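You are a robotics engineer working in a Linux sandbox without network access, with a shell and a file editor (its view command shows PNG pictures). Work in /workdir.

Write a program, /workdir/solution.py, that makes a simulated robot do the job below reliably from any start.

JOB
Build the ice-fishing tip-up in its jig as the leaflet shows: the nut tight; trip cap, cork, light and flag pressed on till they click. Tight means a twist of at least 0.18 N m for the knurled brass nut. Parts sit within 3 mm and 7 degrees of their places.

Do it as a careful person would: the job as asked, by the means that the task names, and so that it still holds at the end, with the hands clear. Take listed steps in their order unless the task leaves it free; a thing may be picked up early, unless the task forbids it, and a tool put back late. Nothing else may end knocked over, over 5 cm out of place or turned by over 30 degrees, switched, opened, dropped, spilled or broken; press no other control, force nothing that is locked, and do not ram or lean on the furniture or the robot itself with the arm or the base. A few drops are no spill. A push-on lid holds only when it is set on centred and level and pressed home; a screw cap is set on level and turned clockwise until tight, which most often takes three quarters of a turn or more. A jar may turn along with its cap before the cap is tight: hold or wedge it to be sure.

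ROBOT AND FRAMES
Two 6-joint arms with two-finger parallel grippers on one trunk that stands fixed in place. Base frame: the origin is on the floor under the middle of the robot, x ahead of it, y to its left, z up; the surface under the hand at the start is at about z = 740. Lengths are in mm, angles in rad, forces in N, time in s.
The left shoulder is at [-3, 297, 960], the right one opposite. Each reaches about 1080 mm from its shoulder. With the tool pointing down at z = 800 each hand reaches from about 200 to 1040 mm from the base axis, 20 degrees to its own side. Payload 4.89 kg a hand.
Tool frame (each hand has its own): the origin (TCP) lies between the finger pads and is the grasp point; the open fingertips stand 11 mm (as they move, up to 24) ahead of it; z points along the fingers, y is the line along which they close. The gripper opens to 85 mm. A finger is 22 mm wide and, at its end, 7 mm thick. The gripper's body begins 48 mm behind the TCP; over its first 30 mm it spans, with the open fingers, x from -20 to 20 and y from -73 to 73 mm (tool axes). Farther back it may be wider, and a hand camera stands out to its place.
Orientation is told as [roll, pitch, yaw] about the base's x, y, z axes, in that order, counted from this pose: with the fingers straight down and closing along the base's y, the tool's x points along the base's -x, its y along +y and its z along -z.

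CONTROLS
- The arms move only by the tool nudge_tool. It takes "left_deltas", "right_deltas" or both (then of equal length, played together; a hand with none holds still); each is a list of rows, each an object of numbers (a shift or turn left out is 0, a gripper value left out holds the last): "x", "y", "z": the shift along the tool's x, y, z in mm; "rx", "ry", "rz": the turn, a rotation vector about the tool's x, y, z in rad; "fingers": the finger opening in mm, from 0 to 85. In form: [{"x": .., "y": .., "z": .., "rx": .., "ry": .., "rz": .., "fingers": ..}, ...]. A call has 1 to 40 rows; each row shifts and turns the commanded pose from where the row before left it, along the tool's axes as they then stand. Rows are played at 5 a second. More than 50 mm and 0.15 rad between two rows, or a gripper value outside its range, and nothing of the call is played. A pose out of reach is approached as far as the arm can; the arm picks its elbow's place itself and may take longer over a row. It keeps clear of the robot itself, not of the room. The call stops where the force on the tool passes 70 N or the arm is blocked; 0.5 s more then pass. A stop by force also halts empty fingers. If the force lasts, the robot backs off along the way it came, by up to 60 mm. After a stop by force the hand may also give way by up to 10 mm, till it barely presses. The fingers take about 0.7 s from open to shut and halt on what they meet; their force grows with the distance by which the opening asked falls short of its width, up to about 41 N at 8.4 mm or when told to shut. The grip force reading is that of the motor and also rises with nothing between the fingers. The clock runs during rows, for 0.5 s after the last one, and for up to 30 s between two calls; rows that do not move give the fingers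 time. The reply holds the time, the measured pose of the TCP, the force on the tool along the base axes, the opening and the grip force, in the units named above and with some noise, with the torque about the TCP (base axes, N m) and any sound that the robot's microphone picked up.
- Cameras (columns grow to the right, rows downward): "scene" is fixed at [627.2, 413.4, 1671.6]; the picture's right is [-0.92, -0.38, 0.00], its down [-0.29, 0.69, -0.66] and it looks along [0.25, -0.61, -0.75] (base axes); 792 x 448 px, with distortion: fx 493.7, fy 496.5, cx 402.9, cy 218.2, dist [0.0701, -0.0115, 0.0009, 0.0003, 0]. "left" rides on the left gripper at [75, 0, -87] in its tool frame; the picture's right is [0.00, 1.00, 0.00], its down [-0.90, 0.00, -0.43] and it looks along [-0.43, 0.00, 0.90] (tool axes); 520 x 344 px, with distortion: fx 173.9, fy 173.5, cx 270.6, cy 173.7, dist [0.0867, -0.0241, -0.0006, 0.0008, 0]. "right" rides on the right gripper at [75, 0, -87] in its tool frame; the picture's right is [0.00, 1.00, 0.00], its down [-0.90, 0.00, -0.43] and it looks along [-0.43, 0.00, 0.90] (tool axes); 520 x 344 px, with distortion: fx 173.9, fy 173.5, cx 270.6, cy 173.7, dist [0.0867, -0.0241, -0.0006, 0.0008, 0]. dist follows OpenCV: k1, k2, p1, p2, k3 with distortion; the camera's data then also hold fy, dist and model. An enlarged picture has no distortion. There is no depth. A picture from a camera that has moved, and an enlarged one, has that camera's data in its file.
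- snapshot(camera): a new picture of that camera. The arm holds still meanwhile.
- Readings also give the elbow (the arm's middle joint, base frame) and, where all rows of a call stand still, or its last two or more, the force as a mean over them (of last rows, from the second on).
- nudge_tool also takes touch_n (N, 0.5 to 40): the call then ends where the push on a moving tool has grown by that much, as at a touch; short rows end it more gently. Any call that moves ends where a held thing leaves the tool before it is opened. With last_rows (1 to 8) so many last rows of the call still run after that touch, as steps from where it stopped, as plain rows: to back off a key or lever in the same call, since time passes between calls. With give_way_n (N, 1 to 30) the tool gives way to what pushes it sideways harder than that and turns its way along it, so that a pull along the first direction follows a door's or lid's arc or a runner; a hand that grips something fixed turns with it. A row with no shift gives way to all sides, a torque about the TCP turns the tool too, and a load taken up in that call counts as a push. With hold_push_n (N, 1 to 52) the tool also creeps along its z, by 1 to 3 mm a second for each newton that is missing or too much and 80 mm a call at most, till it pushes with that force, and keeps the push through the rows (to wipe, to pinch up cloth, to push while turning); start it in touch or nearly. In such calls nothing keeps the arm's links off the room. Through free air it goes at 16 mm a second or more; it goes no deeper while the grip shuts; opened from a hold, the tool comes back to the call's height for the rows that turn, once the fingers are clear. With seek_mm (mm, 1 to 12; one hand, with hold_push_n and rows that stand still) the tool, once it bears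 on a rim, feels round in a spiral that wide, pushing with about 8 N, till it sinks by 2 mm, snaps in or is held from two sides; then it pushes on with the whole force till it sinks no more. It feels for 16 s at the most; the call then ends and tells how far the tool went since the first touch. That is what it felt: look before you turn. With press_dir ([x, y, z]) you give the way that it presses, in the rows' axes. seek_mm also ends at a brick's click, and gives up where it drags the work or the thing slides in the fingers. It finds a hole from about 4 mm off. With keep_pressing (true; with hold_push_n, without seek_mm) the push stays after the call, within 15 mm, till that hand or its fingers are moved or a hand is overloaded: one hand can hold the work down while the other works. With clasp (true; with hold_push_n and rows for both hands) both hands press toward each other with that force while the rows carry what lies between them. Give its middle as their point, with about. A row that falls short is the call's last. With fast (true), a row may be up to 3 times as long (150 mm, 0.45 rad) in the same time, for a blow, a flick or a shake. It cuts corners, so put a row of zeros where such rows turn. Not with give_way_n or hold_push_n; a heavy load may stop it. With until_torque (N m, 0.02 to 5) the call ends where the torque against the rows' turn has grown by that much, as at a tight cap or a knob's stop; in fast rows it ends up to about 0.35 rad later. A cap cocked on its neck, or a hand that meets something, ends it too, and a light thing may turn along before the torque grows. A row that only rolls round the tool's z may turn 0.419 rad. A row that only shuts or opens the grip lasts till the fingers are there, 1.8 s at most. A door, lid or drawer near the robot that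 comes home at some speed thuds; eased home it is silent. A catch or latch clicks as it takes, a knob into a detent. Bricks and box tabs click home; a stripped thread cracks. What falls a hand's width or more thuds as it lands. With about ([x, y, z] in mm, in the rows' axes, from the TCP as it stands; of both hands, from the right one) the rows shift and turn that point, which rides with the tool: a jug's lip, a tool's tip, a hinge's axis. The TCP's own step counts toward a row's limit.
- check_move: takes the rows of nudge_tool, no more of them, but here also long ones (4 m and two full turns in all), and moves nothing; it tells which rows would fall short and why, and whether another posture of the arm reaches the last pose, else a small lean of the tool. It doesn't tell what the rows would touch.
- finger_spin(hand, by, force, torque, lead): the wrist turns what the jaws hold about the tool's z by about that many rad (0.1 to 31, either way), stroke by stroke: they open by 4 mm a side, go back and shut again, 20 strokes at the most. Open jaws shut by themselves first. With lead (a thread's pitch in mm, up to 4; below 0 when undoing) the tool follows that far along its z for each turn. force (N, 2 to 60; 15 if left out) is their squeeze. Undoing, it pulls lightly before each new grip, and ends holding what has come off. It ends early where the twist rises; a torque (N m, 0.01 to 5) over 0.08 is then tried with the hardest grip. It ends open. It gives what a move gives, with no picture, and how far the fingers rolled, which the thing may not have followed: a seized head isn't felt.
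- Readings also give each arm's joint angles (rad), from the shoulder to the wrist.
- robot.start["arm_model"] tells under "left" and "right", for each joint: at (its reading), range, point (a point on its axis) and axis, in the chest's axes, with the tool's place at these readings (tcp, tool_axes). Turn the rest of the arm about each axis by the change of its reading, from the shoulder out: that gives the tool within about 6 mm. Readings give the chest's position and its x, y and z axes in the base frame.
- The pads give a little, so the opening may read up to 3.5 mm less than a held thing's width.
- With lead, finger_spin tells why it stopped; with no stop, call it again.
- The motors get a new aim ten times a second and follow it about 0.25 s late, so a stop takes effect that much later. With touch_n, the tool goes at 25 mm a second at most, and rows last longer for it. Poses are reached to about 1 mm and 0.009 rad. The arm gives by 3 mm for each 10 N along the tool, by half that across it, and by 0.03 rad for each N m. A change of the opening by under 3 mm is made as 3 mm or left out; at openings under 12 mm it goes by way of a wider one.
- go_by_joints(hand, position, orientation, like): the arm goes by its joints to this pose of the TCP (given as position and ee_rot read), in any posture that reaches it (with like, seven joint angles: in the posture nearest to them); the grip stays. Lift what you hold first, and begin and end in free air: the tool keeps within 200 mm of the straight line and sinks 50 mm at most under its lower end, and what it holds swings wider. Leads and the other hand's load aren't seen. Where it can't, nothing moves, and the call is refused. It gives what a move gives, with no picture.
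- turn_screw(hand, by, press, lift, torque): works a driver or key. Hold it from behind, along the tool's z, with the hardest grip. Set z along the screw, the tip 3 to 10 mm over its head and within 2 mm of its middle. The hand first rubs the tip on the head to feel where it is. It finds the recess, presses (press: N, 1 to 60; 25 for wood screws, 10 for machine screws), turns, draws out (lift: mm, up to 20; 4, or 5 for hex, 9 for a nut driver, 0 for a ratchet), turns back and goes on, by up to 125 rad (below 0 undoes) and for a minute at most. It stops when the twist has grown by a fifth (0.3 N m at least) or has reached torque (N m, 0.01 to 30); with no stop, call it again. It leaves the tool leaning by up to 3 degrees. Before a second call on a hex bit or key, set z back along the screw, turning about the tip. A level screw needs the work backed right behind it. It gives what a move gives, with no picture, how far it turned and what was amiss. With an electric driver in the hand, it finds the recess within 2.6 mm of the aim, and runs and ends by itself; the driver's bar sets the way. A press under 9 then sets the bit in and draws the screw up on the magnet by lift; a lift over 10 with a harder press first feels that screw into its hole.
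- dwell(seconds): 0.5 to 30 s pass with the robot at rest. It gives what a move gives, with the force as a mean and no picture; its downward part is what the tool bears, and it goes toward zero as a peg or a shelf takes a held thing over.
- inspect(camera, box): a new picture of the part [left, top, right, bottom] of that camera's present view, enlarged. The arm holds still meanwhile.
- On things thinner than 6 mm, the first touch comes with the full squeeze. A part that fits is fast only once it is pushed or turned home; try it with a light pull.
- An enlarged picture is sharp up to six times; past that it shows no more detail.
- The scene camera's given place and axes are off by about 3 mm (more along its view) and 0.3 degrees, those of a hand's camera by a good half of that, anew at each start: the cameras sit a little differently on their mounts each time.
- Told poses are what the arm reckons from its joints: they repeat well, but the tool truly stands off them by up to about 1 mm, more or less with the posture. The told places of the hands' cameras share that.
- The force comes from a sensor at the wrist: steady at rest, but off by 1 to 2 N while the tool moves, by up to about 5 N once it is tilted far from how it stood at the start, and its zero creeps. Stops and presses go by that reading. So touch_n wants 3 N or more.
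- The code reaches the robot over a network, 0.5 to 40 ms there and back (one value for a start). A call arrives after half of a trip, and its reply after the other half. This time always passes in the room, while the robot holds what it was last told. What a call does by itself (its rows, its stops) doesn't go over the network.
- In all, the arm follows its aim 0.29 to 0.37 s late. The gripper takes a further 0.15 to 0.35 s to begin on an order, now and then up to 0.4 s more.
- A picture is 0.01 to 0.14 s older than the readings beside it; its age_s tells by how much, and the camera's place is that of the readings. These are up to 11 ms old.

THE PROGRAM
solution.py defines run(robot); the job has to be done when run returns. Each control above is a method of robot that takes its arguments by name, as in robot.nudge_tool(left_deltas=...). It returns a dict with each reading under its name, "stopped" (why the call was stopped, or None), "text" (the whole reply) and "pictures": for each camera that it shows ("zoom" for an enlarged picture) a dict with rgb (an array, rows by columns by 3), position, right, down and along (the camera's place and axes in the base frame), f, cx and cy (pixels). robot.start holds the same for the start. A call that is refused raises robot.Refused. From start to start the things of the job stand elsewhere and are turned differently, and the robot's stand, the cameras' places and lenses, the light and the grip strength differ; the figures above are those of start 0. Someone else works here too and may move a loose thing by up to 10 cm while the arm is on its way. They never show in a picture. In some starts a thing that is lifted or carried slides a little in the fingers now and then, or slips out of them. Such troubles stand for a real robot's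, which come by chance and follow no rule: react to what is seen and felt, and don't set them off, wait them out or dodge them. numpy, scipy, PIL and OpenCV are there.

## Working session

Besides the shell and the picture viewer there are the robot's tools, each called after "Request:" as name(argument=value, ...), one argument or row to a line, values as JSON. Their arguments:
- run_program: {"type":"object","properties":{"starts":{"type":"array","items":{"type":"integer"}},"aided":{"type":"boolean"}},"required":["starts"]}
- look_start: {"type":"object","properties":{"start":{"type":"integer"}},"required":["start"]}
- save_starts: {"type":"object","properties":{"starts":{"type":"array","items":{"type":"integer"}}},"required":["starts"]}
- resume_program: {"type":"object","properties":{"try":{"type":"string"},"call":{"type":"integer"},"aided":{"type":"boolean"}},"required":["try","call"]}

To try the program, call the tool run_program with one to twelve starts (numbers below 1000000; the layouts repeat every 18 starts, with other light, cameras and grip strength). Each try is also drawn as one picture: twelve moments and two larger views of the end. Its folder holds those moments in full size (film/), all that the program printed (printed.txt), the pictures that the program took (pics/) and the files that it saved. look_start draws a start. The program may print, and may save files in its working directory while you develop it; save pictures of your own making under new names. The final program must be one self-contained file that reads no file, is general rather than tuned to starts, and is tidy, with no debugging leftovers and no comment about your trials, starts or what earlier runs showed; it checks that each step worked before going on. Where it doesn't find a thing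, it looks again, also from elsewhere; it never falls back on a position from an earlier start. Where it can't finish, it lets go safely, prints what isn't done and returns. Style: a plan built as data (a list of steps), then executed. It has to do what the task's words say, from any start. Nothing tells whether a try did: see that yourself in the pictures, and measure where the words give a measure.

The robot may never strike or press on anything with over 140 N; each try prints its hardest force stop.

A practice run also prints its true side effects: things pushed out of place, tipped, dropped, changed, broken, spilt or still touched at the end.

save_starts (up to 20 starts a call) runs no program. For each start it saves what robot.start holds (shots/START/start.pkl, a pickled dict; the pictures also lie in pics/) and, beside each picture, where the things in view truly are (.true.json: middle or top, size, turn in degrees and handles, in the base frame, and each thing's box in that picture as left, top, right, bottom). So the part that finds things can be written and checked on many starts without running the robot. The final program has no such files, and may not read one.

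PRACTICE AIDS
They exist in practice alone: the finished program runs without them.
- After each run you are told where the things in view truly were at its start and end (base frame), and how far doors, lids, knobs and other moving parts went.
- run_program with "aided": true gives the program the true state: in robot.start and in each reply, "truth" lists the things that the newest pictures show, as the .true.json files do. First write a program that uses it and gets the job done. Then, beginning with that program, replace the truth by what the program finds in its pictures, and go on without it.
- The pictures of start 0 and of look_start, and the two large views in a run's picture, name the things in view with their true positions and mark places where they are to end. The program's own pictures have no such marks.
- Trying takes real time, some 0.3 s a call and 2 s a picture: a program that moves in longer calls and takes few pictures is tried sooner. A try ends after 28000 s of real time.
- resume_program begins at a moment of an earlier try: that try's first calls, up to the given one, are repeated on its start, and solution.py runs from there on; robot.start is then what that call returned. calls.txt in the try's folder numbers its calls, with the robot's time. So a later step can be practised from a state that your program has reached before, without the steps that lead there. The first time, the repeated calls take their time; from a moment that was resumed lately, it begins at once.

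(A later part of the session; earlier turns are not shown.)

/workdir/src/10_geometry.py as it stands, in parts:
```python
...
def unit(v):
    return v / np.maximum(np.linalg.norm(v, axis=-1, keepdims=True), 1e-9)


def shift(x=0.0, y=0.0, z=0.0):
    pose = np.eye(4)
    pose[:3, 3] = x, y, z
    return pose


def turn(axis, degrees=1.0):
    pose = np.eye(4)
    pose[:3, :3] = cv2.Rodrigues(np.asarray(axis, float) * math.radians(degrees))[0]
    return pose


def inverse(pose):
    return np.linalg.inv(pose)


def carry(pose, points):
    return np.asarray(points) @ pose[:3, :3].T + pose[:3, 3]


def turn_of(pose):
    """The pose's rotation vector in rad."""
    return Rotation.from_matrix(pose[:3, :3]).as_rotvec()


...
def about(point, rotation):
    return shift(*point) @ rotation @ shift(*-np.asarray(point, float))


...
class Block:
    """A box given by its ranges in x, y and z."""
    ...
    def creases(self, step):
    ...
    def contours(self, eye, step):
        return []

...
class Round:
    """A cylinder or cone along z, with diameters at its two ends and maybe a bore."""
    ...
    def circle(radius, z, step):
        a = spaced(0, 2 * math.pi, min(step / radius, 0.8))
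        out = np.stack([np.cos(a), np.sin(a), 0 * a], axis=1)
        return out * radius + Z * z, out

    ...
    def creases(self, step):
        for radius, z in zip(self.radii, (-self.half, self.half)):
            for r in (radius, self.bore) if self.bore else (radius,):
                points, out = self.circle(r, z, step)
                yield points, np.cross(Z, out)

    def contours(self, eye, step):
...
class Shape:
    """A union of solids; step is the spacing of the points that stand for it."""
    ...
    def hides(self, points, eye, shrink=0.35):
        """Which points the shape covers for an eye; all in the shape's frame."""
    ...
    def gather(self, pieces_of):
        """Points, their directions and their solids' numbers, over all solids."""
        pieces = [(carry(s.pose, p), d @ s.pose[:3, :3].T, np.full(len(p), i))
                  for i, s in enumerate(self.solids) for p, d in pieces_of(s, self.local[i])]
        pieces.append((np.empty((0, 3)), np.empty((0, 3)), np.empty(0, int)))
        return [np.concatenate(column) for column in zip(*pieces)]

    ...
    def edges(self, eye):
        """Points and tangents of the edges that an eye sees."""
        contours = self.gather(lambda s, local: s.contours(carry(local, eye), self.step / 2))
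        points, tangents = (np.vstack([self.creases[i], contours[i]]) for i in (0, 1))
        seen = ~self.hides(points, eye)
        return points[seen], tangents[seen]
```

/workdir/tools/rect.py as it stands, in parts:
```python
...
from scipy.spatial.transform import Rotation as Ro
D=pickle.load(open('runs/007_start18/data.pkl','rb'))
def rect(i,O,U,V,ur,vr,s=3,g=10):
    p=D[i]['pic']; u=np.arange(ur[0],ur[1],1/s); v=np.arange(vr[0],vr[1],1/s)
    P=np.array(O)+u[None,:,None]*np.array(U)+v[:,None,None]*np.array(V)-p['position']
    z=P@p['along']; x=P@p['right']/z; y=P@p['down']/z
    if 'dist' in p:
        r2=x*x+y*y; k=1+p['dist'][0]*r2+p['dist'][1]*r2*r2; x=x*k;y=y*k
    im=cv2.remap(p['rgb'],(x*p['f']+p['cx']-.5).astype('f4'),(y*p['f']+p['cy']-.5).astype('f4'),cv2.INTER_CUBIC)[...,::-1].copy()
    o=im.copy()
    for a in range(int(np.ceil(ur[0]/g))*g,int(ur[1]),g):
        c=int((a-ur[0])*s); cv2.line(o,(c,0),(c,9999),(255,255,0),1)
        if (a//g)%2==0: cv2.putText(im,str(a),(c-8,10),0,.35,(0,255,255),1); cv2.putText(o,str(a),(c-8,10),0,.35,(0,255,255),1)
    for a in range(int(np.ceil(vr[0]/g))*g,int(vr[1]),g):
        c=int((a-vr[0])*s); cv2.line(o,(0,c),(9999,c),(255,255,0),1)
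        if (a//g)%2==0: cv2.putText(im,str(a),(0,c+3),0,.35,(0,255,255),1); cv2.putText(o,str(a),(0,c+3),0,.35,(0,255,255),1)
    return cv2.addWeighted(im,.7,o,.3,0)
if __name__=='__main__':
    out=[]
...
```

View /workdir/pics/a.png

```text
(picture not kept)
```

```bash
cd /workdir; cat > src/30_sight.py <<'E'
# ---------------------------------------------------------------------------
# Sight: match the shapes to pictures, first by colour and then by edges.
# ---------------------------------------------------------------------------

def bilinear(image, uv):
    return cv2.remap(image, uv.astype(np.float32), None, cv2.INTER_LINEAR, borderMode=cv2.BORDER_REPLICATE)


class View:
    """One undistorted picture; covers are (shape, pose) pairs that may stand in front."""

    def __init__(self, picture, camera, covers=()):
        self.rgb, self.focal = picture["rgb"], picture["f"]
        self.centre = np.array([picture["cx"], picture["cy"]]) - 0.5
        self.size = np.array(self.rgb.shape[1::-1])
        self.camera, self.covers = camera, list(covers)

    @property
    def eye(self):
        return self.camera[:3, 3]

    def local(self, points):
        return (points - self.eye) @ self.camera[:3, :3]

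    def pixel(self, local):
        return local[..., :2] / np.maximum(local[..., 2:], 1.0) * self.focal + self.centre

    def project(self, points):
        return self.pixel(self.local(points))

    def inside(self, uv, border=1):
        return ((uv >= border) & (uv <= self.size - 1 - border)).all(axis=-1)

    def sees(self, points, border=1):
        seen = self.inside(self.project(points), border)
        for shape, pose in self.covers:
            back = inverse(pose)
            seen &= ~shape.hides(carry(back, points), carry(back, self.eye))
        return seen

    @cached_property
    def smooth(self):
        """A picture in which equal contrasts count alike in light and shade."""
        return cv2.GaussianBlur(np.log(self.rgb.astype(np.float32) + 40), (0, 0), 1.0)


def edge_matches(view, shape, pose, reach):
    """For the shape's edges: points, picture normals, distances (mm) to the picture's edges, strengths."""
    points, tangents = shape.edges(carry(inverse(pose), view.eye))
    points, tangents = carry(pose, points), tangents @ pose[:3, :3].T
    seen = view.sees(points, 3)
    points, tangents = points[seen], tangents[seen]
    if len(points) < 5:
        return None
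    uv = view.project(points)
    along = unit(view.project(points + 0.1 * tangents) - uv)
    normals = along[:, ::-1] * (1, -1)
    scale = view.local(points)[:, 2] / view.focal
    span = max(2.0, reach / np.median(scale))
    pitch = max(0.5, span / 24)
    offsets = np.arange(-round(span / pitch) - 2, round(span / pitch) + 3) * pitch
    lines = uv[:, None] + offsets[:, None] * normals[:, None]
    profile = sum(bilinear(view.smooth, lines + k * along[:, None]) for k in (-1.5, 0, 1.5)) / 3
    slope = np.linalg.norm(profile[:, 2:] - profile[:, :-2], axis=2) / min(2 * pitch, 3)
    left, middle, right = slope[:, :-2], slope[:, 1:-1], slope[:, 2:]
    offsets = offsets[2:-2]
    merit = np.where((middle >= left) & (middle > right), np.sqrt(middle), 0) * np.exp(-(offsets / span) ** 2)
    at = np.arange(len(points)), merit.argmax(axis=1)
    bend = np.minimum(left[at] - 2 * middle[at] + right[at], -1e-9)
    found = offsets[at[1]] + pitch * np.clip((left[at] - right[at]) / (2 * bend), -0.5, 0.5)
    strength = np.where(merit[at] > 0, np.clip((middle[at] - 0.012) / 0.06, 0, 1), 0)
    return points, normals, found * scale, strength, span * np.median(scale)


def edge_gradients(view, points, normals):
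    """Direction (base frame) in which moving each point moves it along its picture normal."""
    local = view.local(points)
    return np.column_stack([normals, -(normals * local[:, :2]).sum(axis=1) / local[:, 2]]) @ view.camera[:3, :3].T


def twisted(pose, point, twist):
    return shift(*twist[:3]) @ about(point, turn(np.degrees(twist[3:]))) @ pose


def fit_edges(views, shape, pose, give, reaches=(4, 3, 2, 1.5, 1, 0.7, 0.7), axes=np.eye(3)):
    """Move a pose till the shape's edges lie on the pictures' edges.

    give tells how far it may plausibly be off along (mm) and about (degrees) the three axes.
    """
    both = np.kron(np.eye(2), axes)
    stiffness = both @ np.diag(1 / np.r_[give[:3], np.radians(give[3:])] ** 2) @ both.T
    moved = np.zeros(6)
    for reach in reaches:
        middle = carry(pose, shape.middle)
        matches = [(v, m) for v in views if (m := edge_matches(v, shape, pose, reach))]
        if not matches:
            break
        rows, gaps, trust, spans = [], [], [], []
        for view, (points, normals, gap, strength, span) in matches:
            gradient = edge_gradients(view, points, normals)
            rows.append(np.hstack([gradient, np.cross(points - middle, gradient)]))
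            gaps.append(gap)
            trust.append(strength / (0.5 + 0.5 * span) ** 2)
            spans.append(np.full(len(gap), span))
        rows, gaps, trust, spans = (np.concatenate(a) for a in (rows, gaps, trust, spans))
        step = np.zeros(6)
        for tolerance in (1.0, 0.6, 0.4, 0.3):
            weight = trust / (1 + ((gaps - rows @ step) / (tolerance * spans)) ** 2) ** 2
            step = np.linalg.solve(rows.T @ (rows * weight[:, None]) + stiffness,
                                   rows.T @ (gaps * weight) - stiffness @ moved)
        moved += step
        pose = twisted(pose, middle, step)
    return pose


def edge_support(views, shape, pose):
    """Share of the shape's edges that the pictures bear out."""
    matches = [m for v in views if (m := edge_matches(v, shape, pose, 1.0))]
    return float(np.concatenate([m[3] * (np.abs(m[2]) < 0.5 * m[4]) for m in matches]).mean()) if matches else 0.0
E
cat > tools/dims.py <<'E'
import sys,pickle
exec(open('src/10_geometry.py').read()); exec(open('src/30_sight.py').read())
np.set_printoptions(precision=2,suppress=True,linewidth=160)
D=pickle.load(open('runs/007_start18/data.pkl','rb'))
def cam(p):
    T=np.eye(4); T[:3,:3]=Rotation.from_matrix(np.array([p['right'],p['down'],p['along']]).T).as_matrix(); T[:3,3]=p['position']; return T
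def mk(i,M=np.eye(4)): return View(D[i]['pic'],cam(D[i]['pic'])@M)
def draw(v,S,P,im=None,col=(0,255,255)):
    im=v.rgb[...,::-1].copy() if im is None else im
    p,_=S.edges(carry(inverse(P),v.eye)); 
    for u in v.project(carry(P,p)):
        if v.inside(u): cv2.circle(im,tuple(int(round(a*4)) for a in u),3,col,-1,cv2.LINE_AA,2)
    return im
def jig(d):
    s=[Block(d['L'],d['W'],(0,d['pl'])),Block(d['sw'],d['sw'],(d['pl'],d['sh'])),Block(d['ho'],d['ho'],(d['sh']-.1,d['sh']))]
    for k in (-1,1):
        x=(k*d['px']-d['pt']/2,k*d['px']+d['pt']/2)
        s.append(Block(x,d['pw'],(d['pl'],d['ph'])))
        for j in (-1,1): s+= [Block(x,(j*d['li'],j*d['pw']/2),(d['ph'],d['lh']-3)),Block(x,(j*(d['li']+3),j*d['pw']/2),(d['lh']-.1,d['lh']))]
    return Shape(s,6)
def solve(build,d,P,idx,M,fixed=(),freeM=False,give=(5,5,.05,.02,.02,3),reaches=(8,6,5,4,3,2,2,1.5,1,1,.7,.7,.5,.5)):
    keys=[k for k in d if k not in fixed]; d=dict(d)
    for reach in reaches:
        S=build(d); S2={k:build({**d,k:d[k]+1e-3}) for k in keys}
        A=[];b=[];w=[]
        mid=carry(P,S.middle)
        for i in idx:
            v=mk(i,M); m=edge_matches(v,S,P,reach)
            if not m: continue
            pts,n,gap,st,span=m; g=edge_gradients(v,pts,n)
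            eye=carry(inverse(P),v.eye)
            def allp(S): return np.vstack([S.creases[0],S.gather(lambda s,l:s.contours(carry(l,eye),S.step/2))[0]])
            from scipy.spatial import cKDTree
            a0=allp(S); j=cKDTree(a0).query(carry(inverse(P),pts))[1]
            cols=[]
            for k in keys:
                a1=allp(S2[k])
                if len(a1)!=len(a0): a1=allp(build({**d,k:d[k]-1e-3})); a1=2*a0-a1
                cols.append((((a1-a0)[j]/1e-3)@P[:3,:3].T*g).sum(1))
            gc=g@v.camera[:3,:3]; lc=v.local(pts)
            A.append(np.column_stack([g,np.cross(pts-mid,g),-gc,-np.cross(lc,gc)]+cols)); b.append(gap); w.append(st)
        A=np.vstack(A);b=np.concatenate(b);w=np.concatenate(w)
        sg=np.r_[give[:3],np.radians(give[3:]),[2]*3 if freeM else [1e-4]*3,[.005]*3 if freeM else [1e-6]*3,[1.5]*len(keys)]
        x=np.zeros(A.shape[1])
        for t in (1,.6,.4,.3):
            ww=w/(1+((b-A@x)/(t*reach))**2)**2
            x=np.linalg.solve(A.T@(A*ww[:,None])+np.diag(1/sg**2),A.T@(b*ww))
        P=twisted(P,mid,x[:6]); M=M@shift(*x[6:9])@turn(np.degrees(x[9:12]))
        for k,e in zip(keys,x[12:]): d[k]+=e
    print({k:round(float(v),1) for k,v in d.items()},'pos',P[:3,3],'rot',np.degrees(turn_of(P)),'rms %.2f'%np.sqrt((ww*(b-A@x)**2).sum()/ww.sum()))
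    return d,P,M,[draw(mk(i,M),build(d),P) for i in idx]
def sheet(ims,name,cols=4,sc=.8):
    ims=[cv2.resize(cv2.copyMakeBorder(i,0,max(0,347-i.shape[0]),0,max(0,520-i.shape[1]),0)[:347,:520],None,fx=sc,fy=sc,interpolation=cv2.INTER_AREA) for i in ims]
    while len(ims)%cols: ims.append(ims[0]*0)
    cv2.imwrite(name,np.vstack([np.hstack(ims[i:i+cols]) for i in range(0,len(ims),cols)]))
if __name__=='__main__':
    d=dict(L=250,W=70,pl=5,sw=50,sh=29,ho=22,px=105,pt=16,pw=42,ph=109,li=12,lh=120)
    d,P,M,ims=solve(jig,d,shift(870,-215,740)@turn(Z,87),[9,13,17,21,25,4,6],np.eye(4),reaches=(14,12,10,8,6,5,4,3,3,2,2))
    d,P,M,ims=solve(jig,d,P,list(range(9,29)),M,freeM=True,reaches=(3,3,2,2,1.5,1,1,.7,.7,.5,.5))
    print(M[:3,3],np.degrees(turn_of(M)))
    pickle.dump(M,open('exp/M.pkl','wb'))
    sheet([ims[i] for i in (0,1,2,4,5,6,16,18)],'pics/a.png')
E
time python3 tools/dims.py
```

```text
{'L': 245.7, 'W': 51.1, 'pl': 15.5, 'sw': 41.9, 'sh': 29.4, 'ho': 21.6, 'px': 104.9, 'pt': 11.9, 'pw': 26.8, 'ph': 112.8, 'li': 11.9, 'lh': 121.2} pos [ 877.81 -220.01  740.22] rot [-0.25 -0.06 84.78] rms 0.39
{'L': 246.8, 'W': 52.0, 'pl': 15.5, 'sw': 42.8, 'sh': 27.6, 'ho': 19.9, 'px': 105.7, 'pt': 12.7, 'pw': 26.9, 'ph': 112.5, 'li': 10.8, 'lh': 121.7} pos [ 878.04 -220.63  740.22] rot [-0.26 -0.05 83.66] rms 0.12
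[ 7.63  0.98 -0.59] [ 0.23 -1.62  0.44]
real	0m3.742s
user	0m5.570s
sys	0m0.326s
```

View /workdir/pics/a.png

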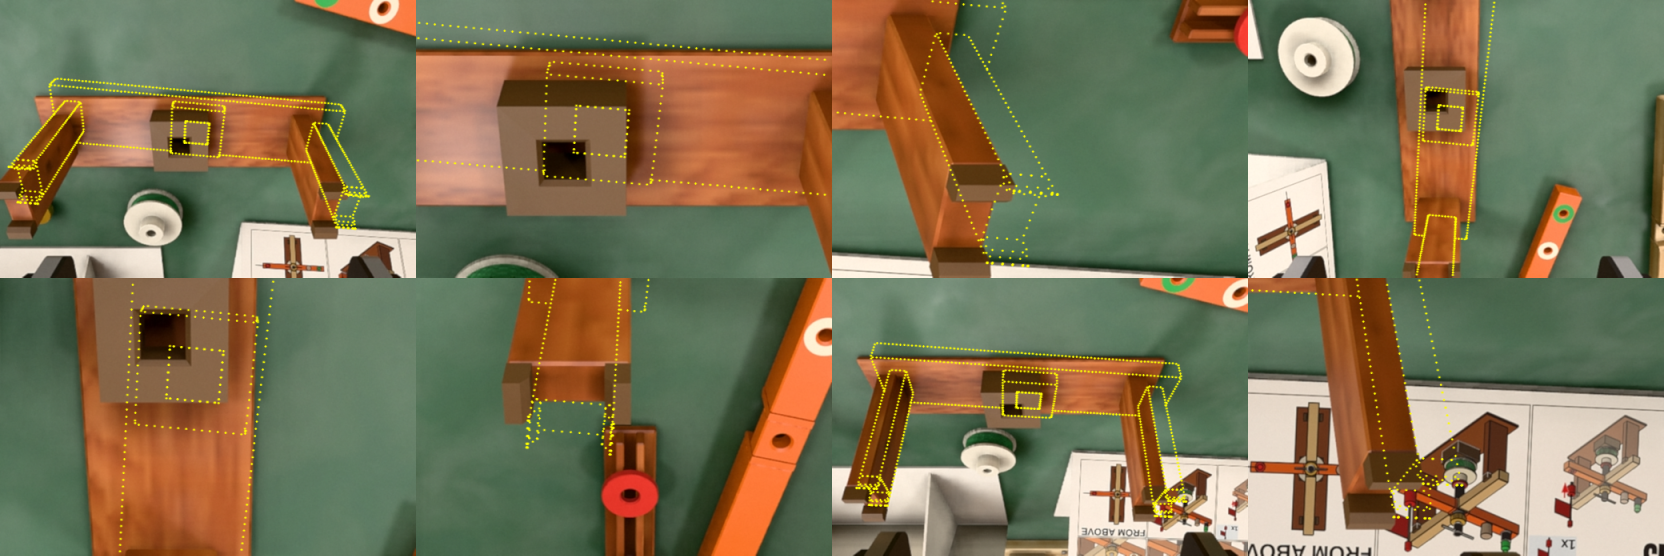

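```bash
cd /workdir; sed -i 's/shift(870,-215,740)@turn(Z,87)/shift(890,-230,740)@turn(Z,90)/; s/reaches=(14,12,10,8,6,5,4,3,3,2,2)/reaches=(6,5,4,3,3,2,2)/' tools/dims.py; python3 tools/dims.py
cat > tools/dims2.py <<'E'
import sys; sys.path.insert(0,'tools')
from dims import *
M=pickle.load(open('exp/M.pkl','rb')); out=[]
def go(name,build,d,P,idx,show=(0,),**k):
    print(name,end=' '); d,P,_,ims=solve(build,d,P,idx,M,**k); out.extend(ims[i] for i in show)
r=(2,2,1.5,1.5,1,1,.7,.7,.5,.5)
up=(2,2,.05,.02,.02,.01)
go('shaft',lambda d:Shape([Round((d['c0'],d['c1']),d['cd']),Round((d['c1'],d['th']),d['rd']),Round((d['th'],d['top']-1),d['rd']),Round((d['top']-1,d['top']),(d['rd'],d['rd']-2))],3),dict(c0=24,c1=28,cd=28,rd=8,th=129,top=159),shift(910,-460,745),[30,31,34,35,38,39,37],show=(4,5),give=up,reaches=(4,3)+r)
go('holder',lambda d:Shape([Block(d['L'],d['W'],(0,d['H']))]+[Round((d['H']-.1,d['H']),d['hd'],pose=shift(d[k])) for k in 'abc'],5),dict(L=190,W=44,H=22,hd=8,a=-70,b=-23,c=23),shift(910,-530,740)@turn(Z,90),[29,32,33,36,37,40],show=(1,),reaches=(6,5,4,3)+r)
go('rack',lambda d:Shape([Block(d['L'],d['W'],(0,d['H'])),Block(d['L'],(d['i'],d['o']),(d['H'],14)),Block(d['L'],(-d['i'],-d['o']),(d['H'],14))],4),dict(L=105,W=26,H=4,i=3.5,o=7),shift(870,37,740)@turn(Z,90),[69,43,44,55,56],reaches=(3,3)+r)
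go('spool',lambda d:Shape([Round((0,d['f']),d['D']),Round((d['f'],d['a']),d['l']),Round((d['a'],d['b']),d['D']),Round((d['b'],d['H']),d['hub'],bore=d['bore'])],4),dict(f=3,D=58,a=20,b=23,l=52,H=36,hub=24,bore=9),shift(983,-267,740),[41,42],show=(1,),give=up,reaches=r)
go('red',lambda d:Shape([Round((0,d['H']),d['D'],bore=d['bore'])],3),dict(H=4,D=28,bore=9),shift(870,10,754),[43,44],give=up,reaches=r)
go('steel',lambda d:Shape([Round((0,d['H']),d['D'],bore=d['bore'])],3),dict(H=4,D=22,bore=9),shift(870,65,754),[55,56],give=up,reaches=r)
go('tube',lambda d:Shape([Round((0,d['H']),d['D'],bore=d['bore'])],3),dict(H=36,D=18,bore=9),shift(778,-403,740),[45,46],give=up,reaches=r)
go('nut',lambda d:Shape([Round((d['a'],d['H']),d['D'],bore=d['bore'])],3),dict(a=3,H=14,D=28,bore=9),shift(976,-386,740),[57,58,38],give=up,reaches=r)
go('cap',lambda d:Shape([Round((0,d['H']),d['D']),Round((-d['L']/2,d['L']/2),d['b'],pose=shift(z=d['z'])@turn(Y,90))],3),dict(H=18,D=16,L=68,b=3.5,z=14),shift(956,-677,740)@turn(Z,109),[59,60],reaches=r)
def lying(c,az,tilt,L,roll=0): return shift(*c)@turn(Z,az)@turn(Y,tilt)@turn(Z,roll)@shift(z=-L/2)
free=(2,2,.5,3,3,3)
def azof(n):
    t=[t for t in D[0]['truth'] if t['name']==n]; return t
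go('light',lambda d:Shape([Round((0,d['p']),d['pd']),Round((d['p'],d['a']),d['D']),Round((d['a'],d['b']),d['G']),Round((d['b'],49),(d['G'],d['t']))],3),dict(p=12,pd=6,a=30,D=18,G=17,b=43,t=8),lying((672,-324,749),-155,91,49),[65,66,3],show=(0,1),give=free,reaches=(3,3)+r)
go('cork',lambda d:Shape([Round((0,d['p']),d['pd']),Round((d['p'],36),(d['D0'],d['D1']))],3),dict(p=12,pd=6,D0=18,D1=21),lying((755,-338,749),180,86,36),[67,68,3],show=(0,1),give=free,reaches=(3,3)+r)
go('flag',lambda d:Shape([Round((0,d['p']),d['pd']),Round((d['p'],d['a']),d['D']),Round((d['a'],d['b']),d['m']),Round((d['b'],d['L']),d['t']),Block((2,d['c']),1,(d['c0'],d['c1']))],3),dict(p=12,pd=6,a=36,D=21,m=5,b=113,t=13,L=128,c=50,c0=70,c1=109),shift(892,-657,750)@turn(Z,-113)@turn(Y,92)@turn(Z,80),[61,62,63,64,2],show=(0,2),give=(3,3,.5,3,3,3),reaches=(6,5,4,3,3)+r)
go('pale',lambda d:Shape([Block((d['n'],d['L']/2),d['W'],(0,d['H'])),Block((-d['n'],-d['L']/2),d['W'],(0,d['H'])),Block(2*d['n'],d['W'],(0,d['h'])),Round((d['h']-.1,d['h']),d['b'])],4),dict(n=12,L=270,W=22,H=20,h=10,b=10),shift(664,-103,740)@turn(Z,100),[47,48,49,50],show=(1,),reaches=r)
go('orange',lambda d:Shape([Block((d['n'],d['L']/2),d['W'],(0,d['H'])),Block((-d['n'],-d['L']/2),d['W'],(0,d['H'])),Block(2*d['n'],d['W'],(d['h'],d['H'])),Round((d['H']-.1,d['H']),d['b'])]+[Round((d['H']-.1,d['H']),d['R'],bore=d['pb'],pose=shift(d[k])) for k in 'gwr'],4),dict(n=12,L=250,W=22,H=20,h=10,b=10,R=19,pb=7,g=-105,w=-62,r=105),shift(798,-26,740)@turn(Z,76),[51,52,53,54,69,56,15],show=(4,),reaches=r)
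sheet(out,'pics/b.png',5,.68)
E
python3 tools/dims2.py
```

```text
{'L': 250.3, 'W': 68.3, 'pl': 5.7, 'sw': 48.0, 'sh': 29.4, 'ho': 16.5, 'px': 105.3, 'pt': 15.2, 'pw': 38.2, 'ph': 112.1, 'li': 12.4, 'lh': 122.8} pos [ 890.6  -233.64  740.2 ] rot [-0.06 -0.07 90.01] rms 0.36
{'L': 250.9, 'W': 70.4, 'pl': 3.0, 'sw': 48.2, 'sh': 27.9, 'ho': 16.2, 'px': 105.1, 'pt': 14.4, 'pw': 40.0, 'ph': 110.4, 'li': 11.5, 'lh': 120.6} pos [ 890.11 -235.2   740.1 ] rot [ 0.    0.01 89.93] rms 0.10
[-0.98 -2.41  1.07] [-0.09 -0.08 -0.02]
shaft {'c0': 24.0, 'c1': 28.8, 'cd': 27.1, 'rd': 7.8, 'th': 127.3, 'top': 157.0} pos [ 909.99 -459.94  745.  ] rot [0.02 0.02 0.  ] rms 0.08
holder {'L': 193.6, 'W': 39.9, 'H': 24.0, 'hd': 7.5, 'a': -74.0, 'b': -25.8, 'c': 24.2} pos [ 909.82 -531.95  739.52] rot [-0.06 -0.05 89.91] rms 0.09
rack {'L': 106.4, 'W': 24.3, 'H': 3.2, 'i': 2.9, 'o': 7.0} pos [869.54  36.04 739.81] rot [-0.02 -0.01 89.95] rms 0.08
spool {'f': 2.6, 'D': 58.0, 'a': 19.3, 'b': 21.9, 'l': 51.4, 'H': 35.4, 'hub': 23.9, 'bore': 9.1} pos [ 982.51 -267.22  739.99] rot [ 0.  0. -0.] rms 0.07
red {'H': 3.0, 'D': 28.2, 'bore': 9.0} pos [870.14   9.88 753.97] rot [ 0. -0. -0.] rms 0.07
steel {'H': 3.1, 'D': 22.1, 'bore': 8.7} pos [870.08  64.73 753.99] rot [ 0. -0. -0.] rms 0.07
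tube {'H': 35.1, 'D': 18.0, 'bore': 8.9} pos [ 777.74 -402.54  739.98] rot [0. 0. 0.] rms 0.07
nut {'a': 6.0, 'H': 15.0, 'D': 27.4, 'bore': 8.2} pos [ 974.03 -385.8   740.  ] rot [0. 0. 0.] rms 0.08
cap {'H': 17.0, 'D': 15.8, 'L': 68.1, 'b': 2.3, 'z': 14.4} pos [ 954.97 -676.5   739.97] rot [ -0.     0.   108.67] rms 0.07
light {'p': 13.8, 'pd': 5.7, 'a': 32.0, 'D': 17.7, 'G': 16.1, 'b': 43.9, 't': 7.9} pos [ 693.45 -313.68  748.74] rot [ 113.78   25.68 -112.66] rms 0.09
cork {'p': 14.4, 'pd': 5.8, 'D0': 18.2, 'D1': 20.5} pos [ 773.58 -337.8   747.26] rot [-121.89    0.17  132.31] rms 0.09
flag {'p': 12.7, 'pd': 4.1, 'a': 34.9, 'D': 20.6, 'm': 4.2, 'b': 113.1, 't': 12.1, 'L': 126.6, 'c': 50.1, 'c0': 65.0, 'c1': 105.4} pos [ 892.25 -658.97  753.76] rot [ 95.85 -16.03 -20.48] rms 0.08
pale {'n': 11.3, 'L': 270.8, 'W': 22.4, 'H': 18.6, 'h': 8.2, 'b': 7.7} pos [ 664.43 -103.44  740.18] rot [ -0.02  -0.01 100.36] rms 0.09
orange {'n': 11.4, 'L': 250.5, 'W': 22.6, 'H': 18.8, 'h': 10.1, 'b': 8.6, 'R': 19.9, 'pb': 6.3, 'g': -105.0, 'w': -62.0, 'r': 105.3} pos [798.07 -26.26 740.18] rot [-0.02  0.03 75.8 ] rms 0.10
```

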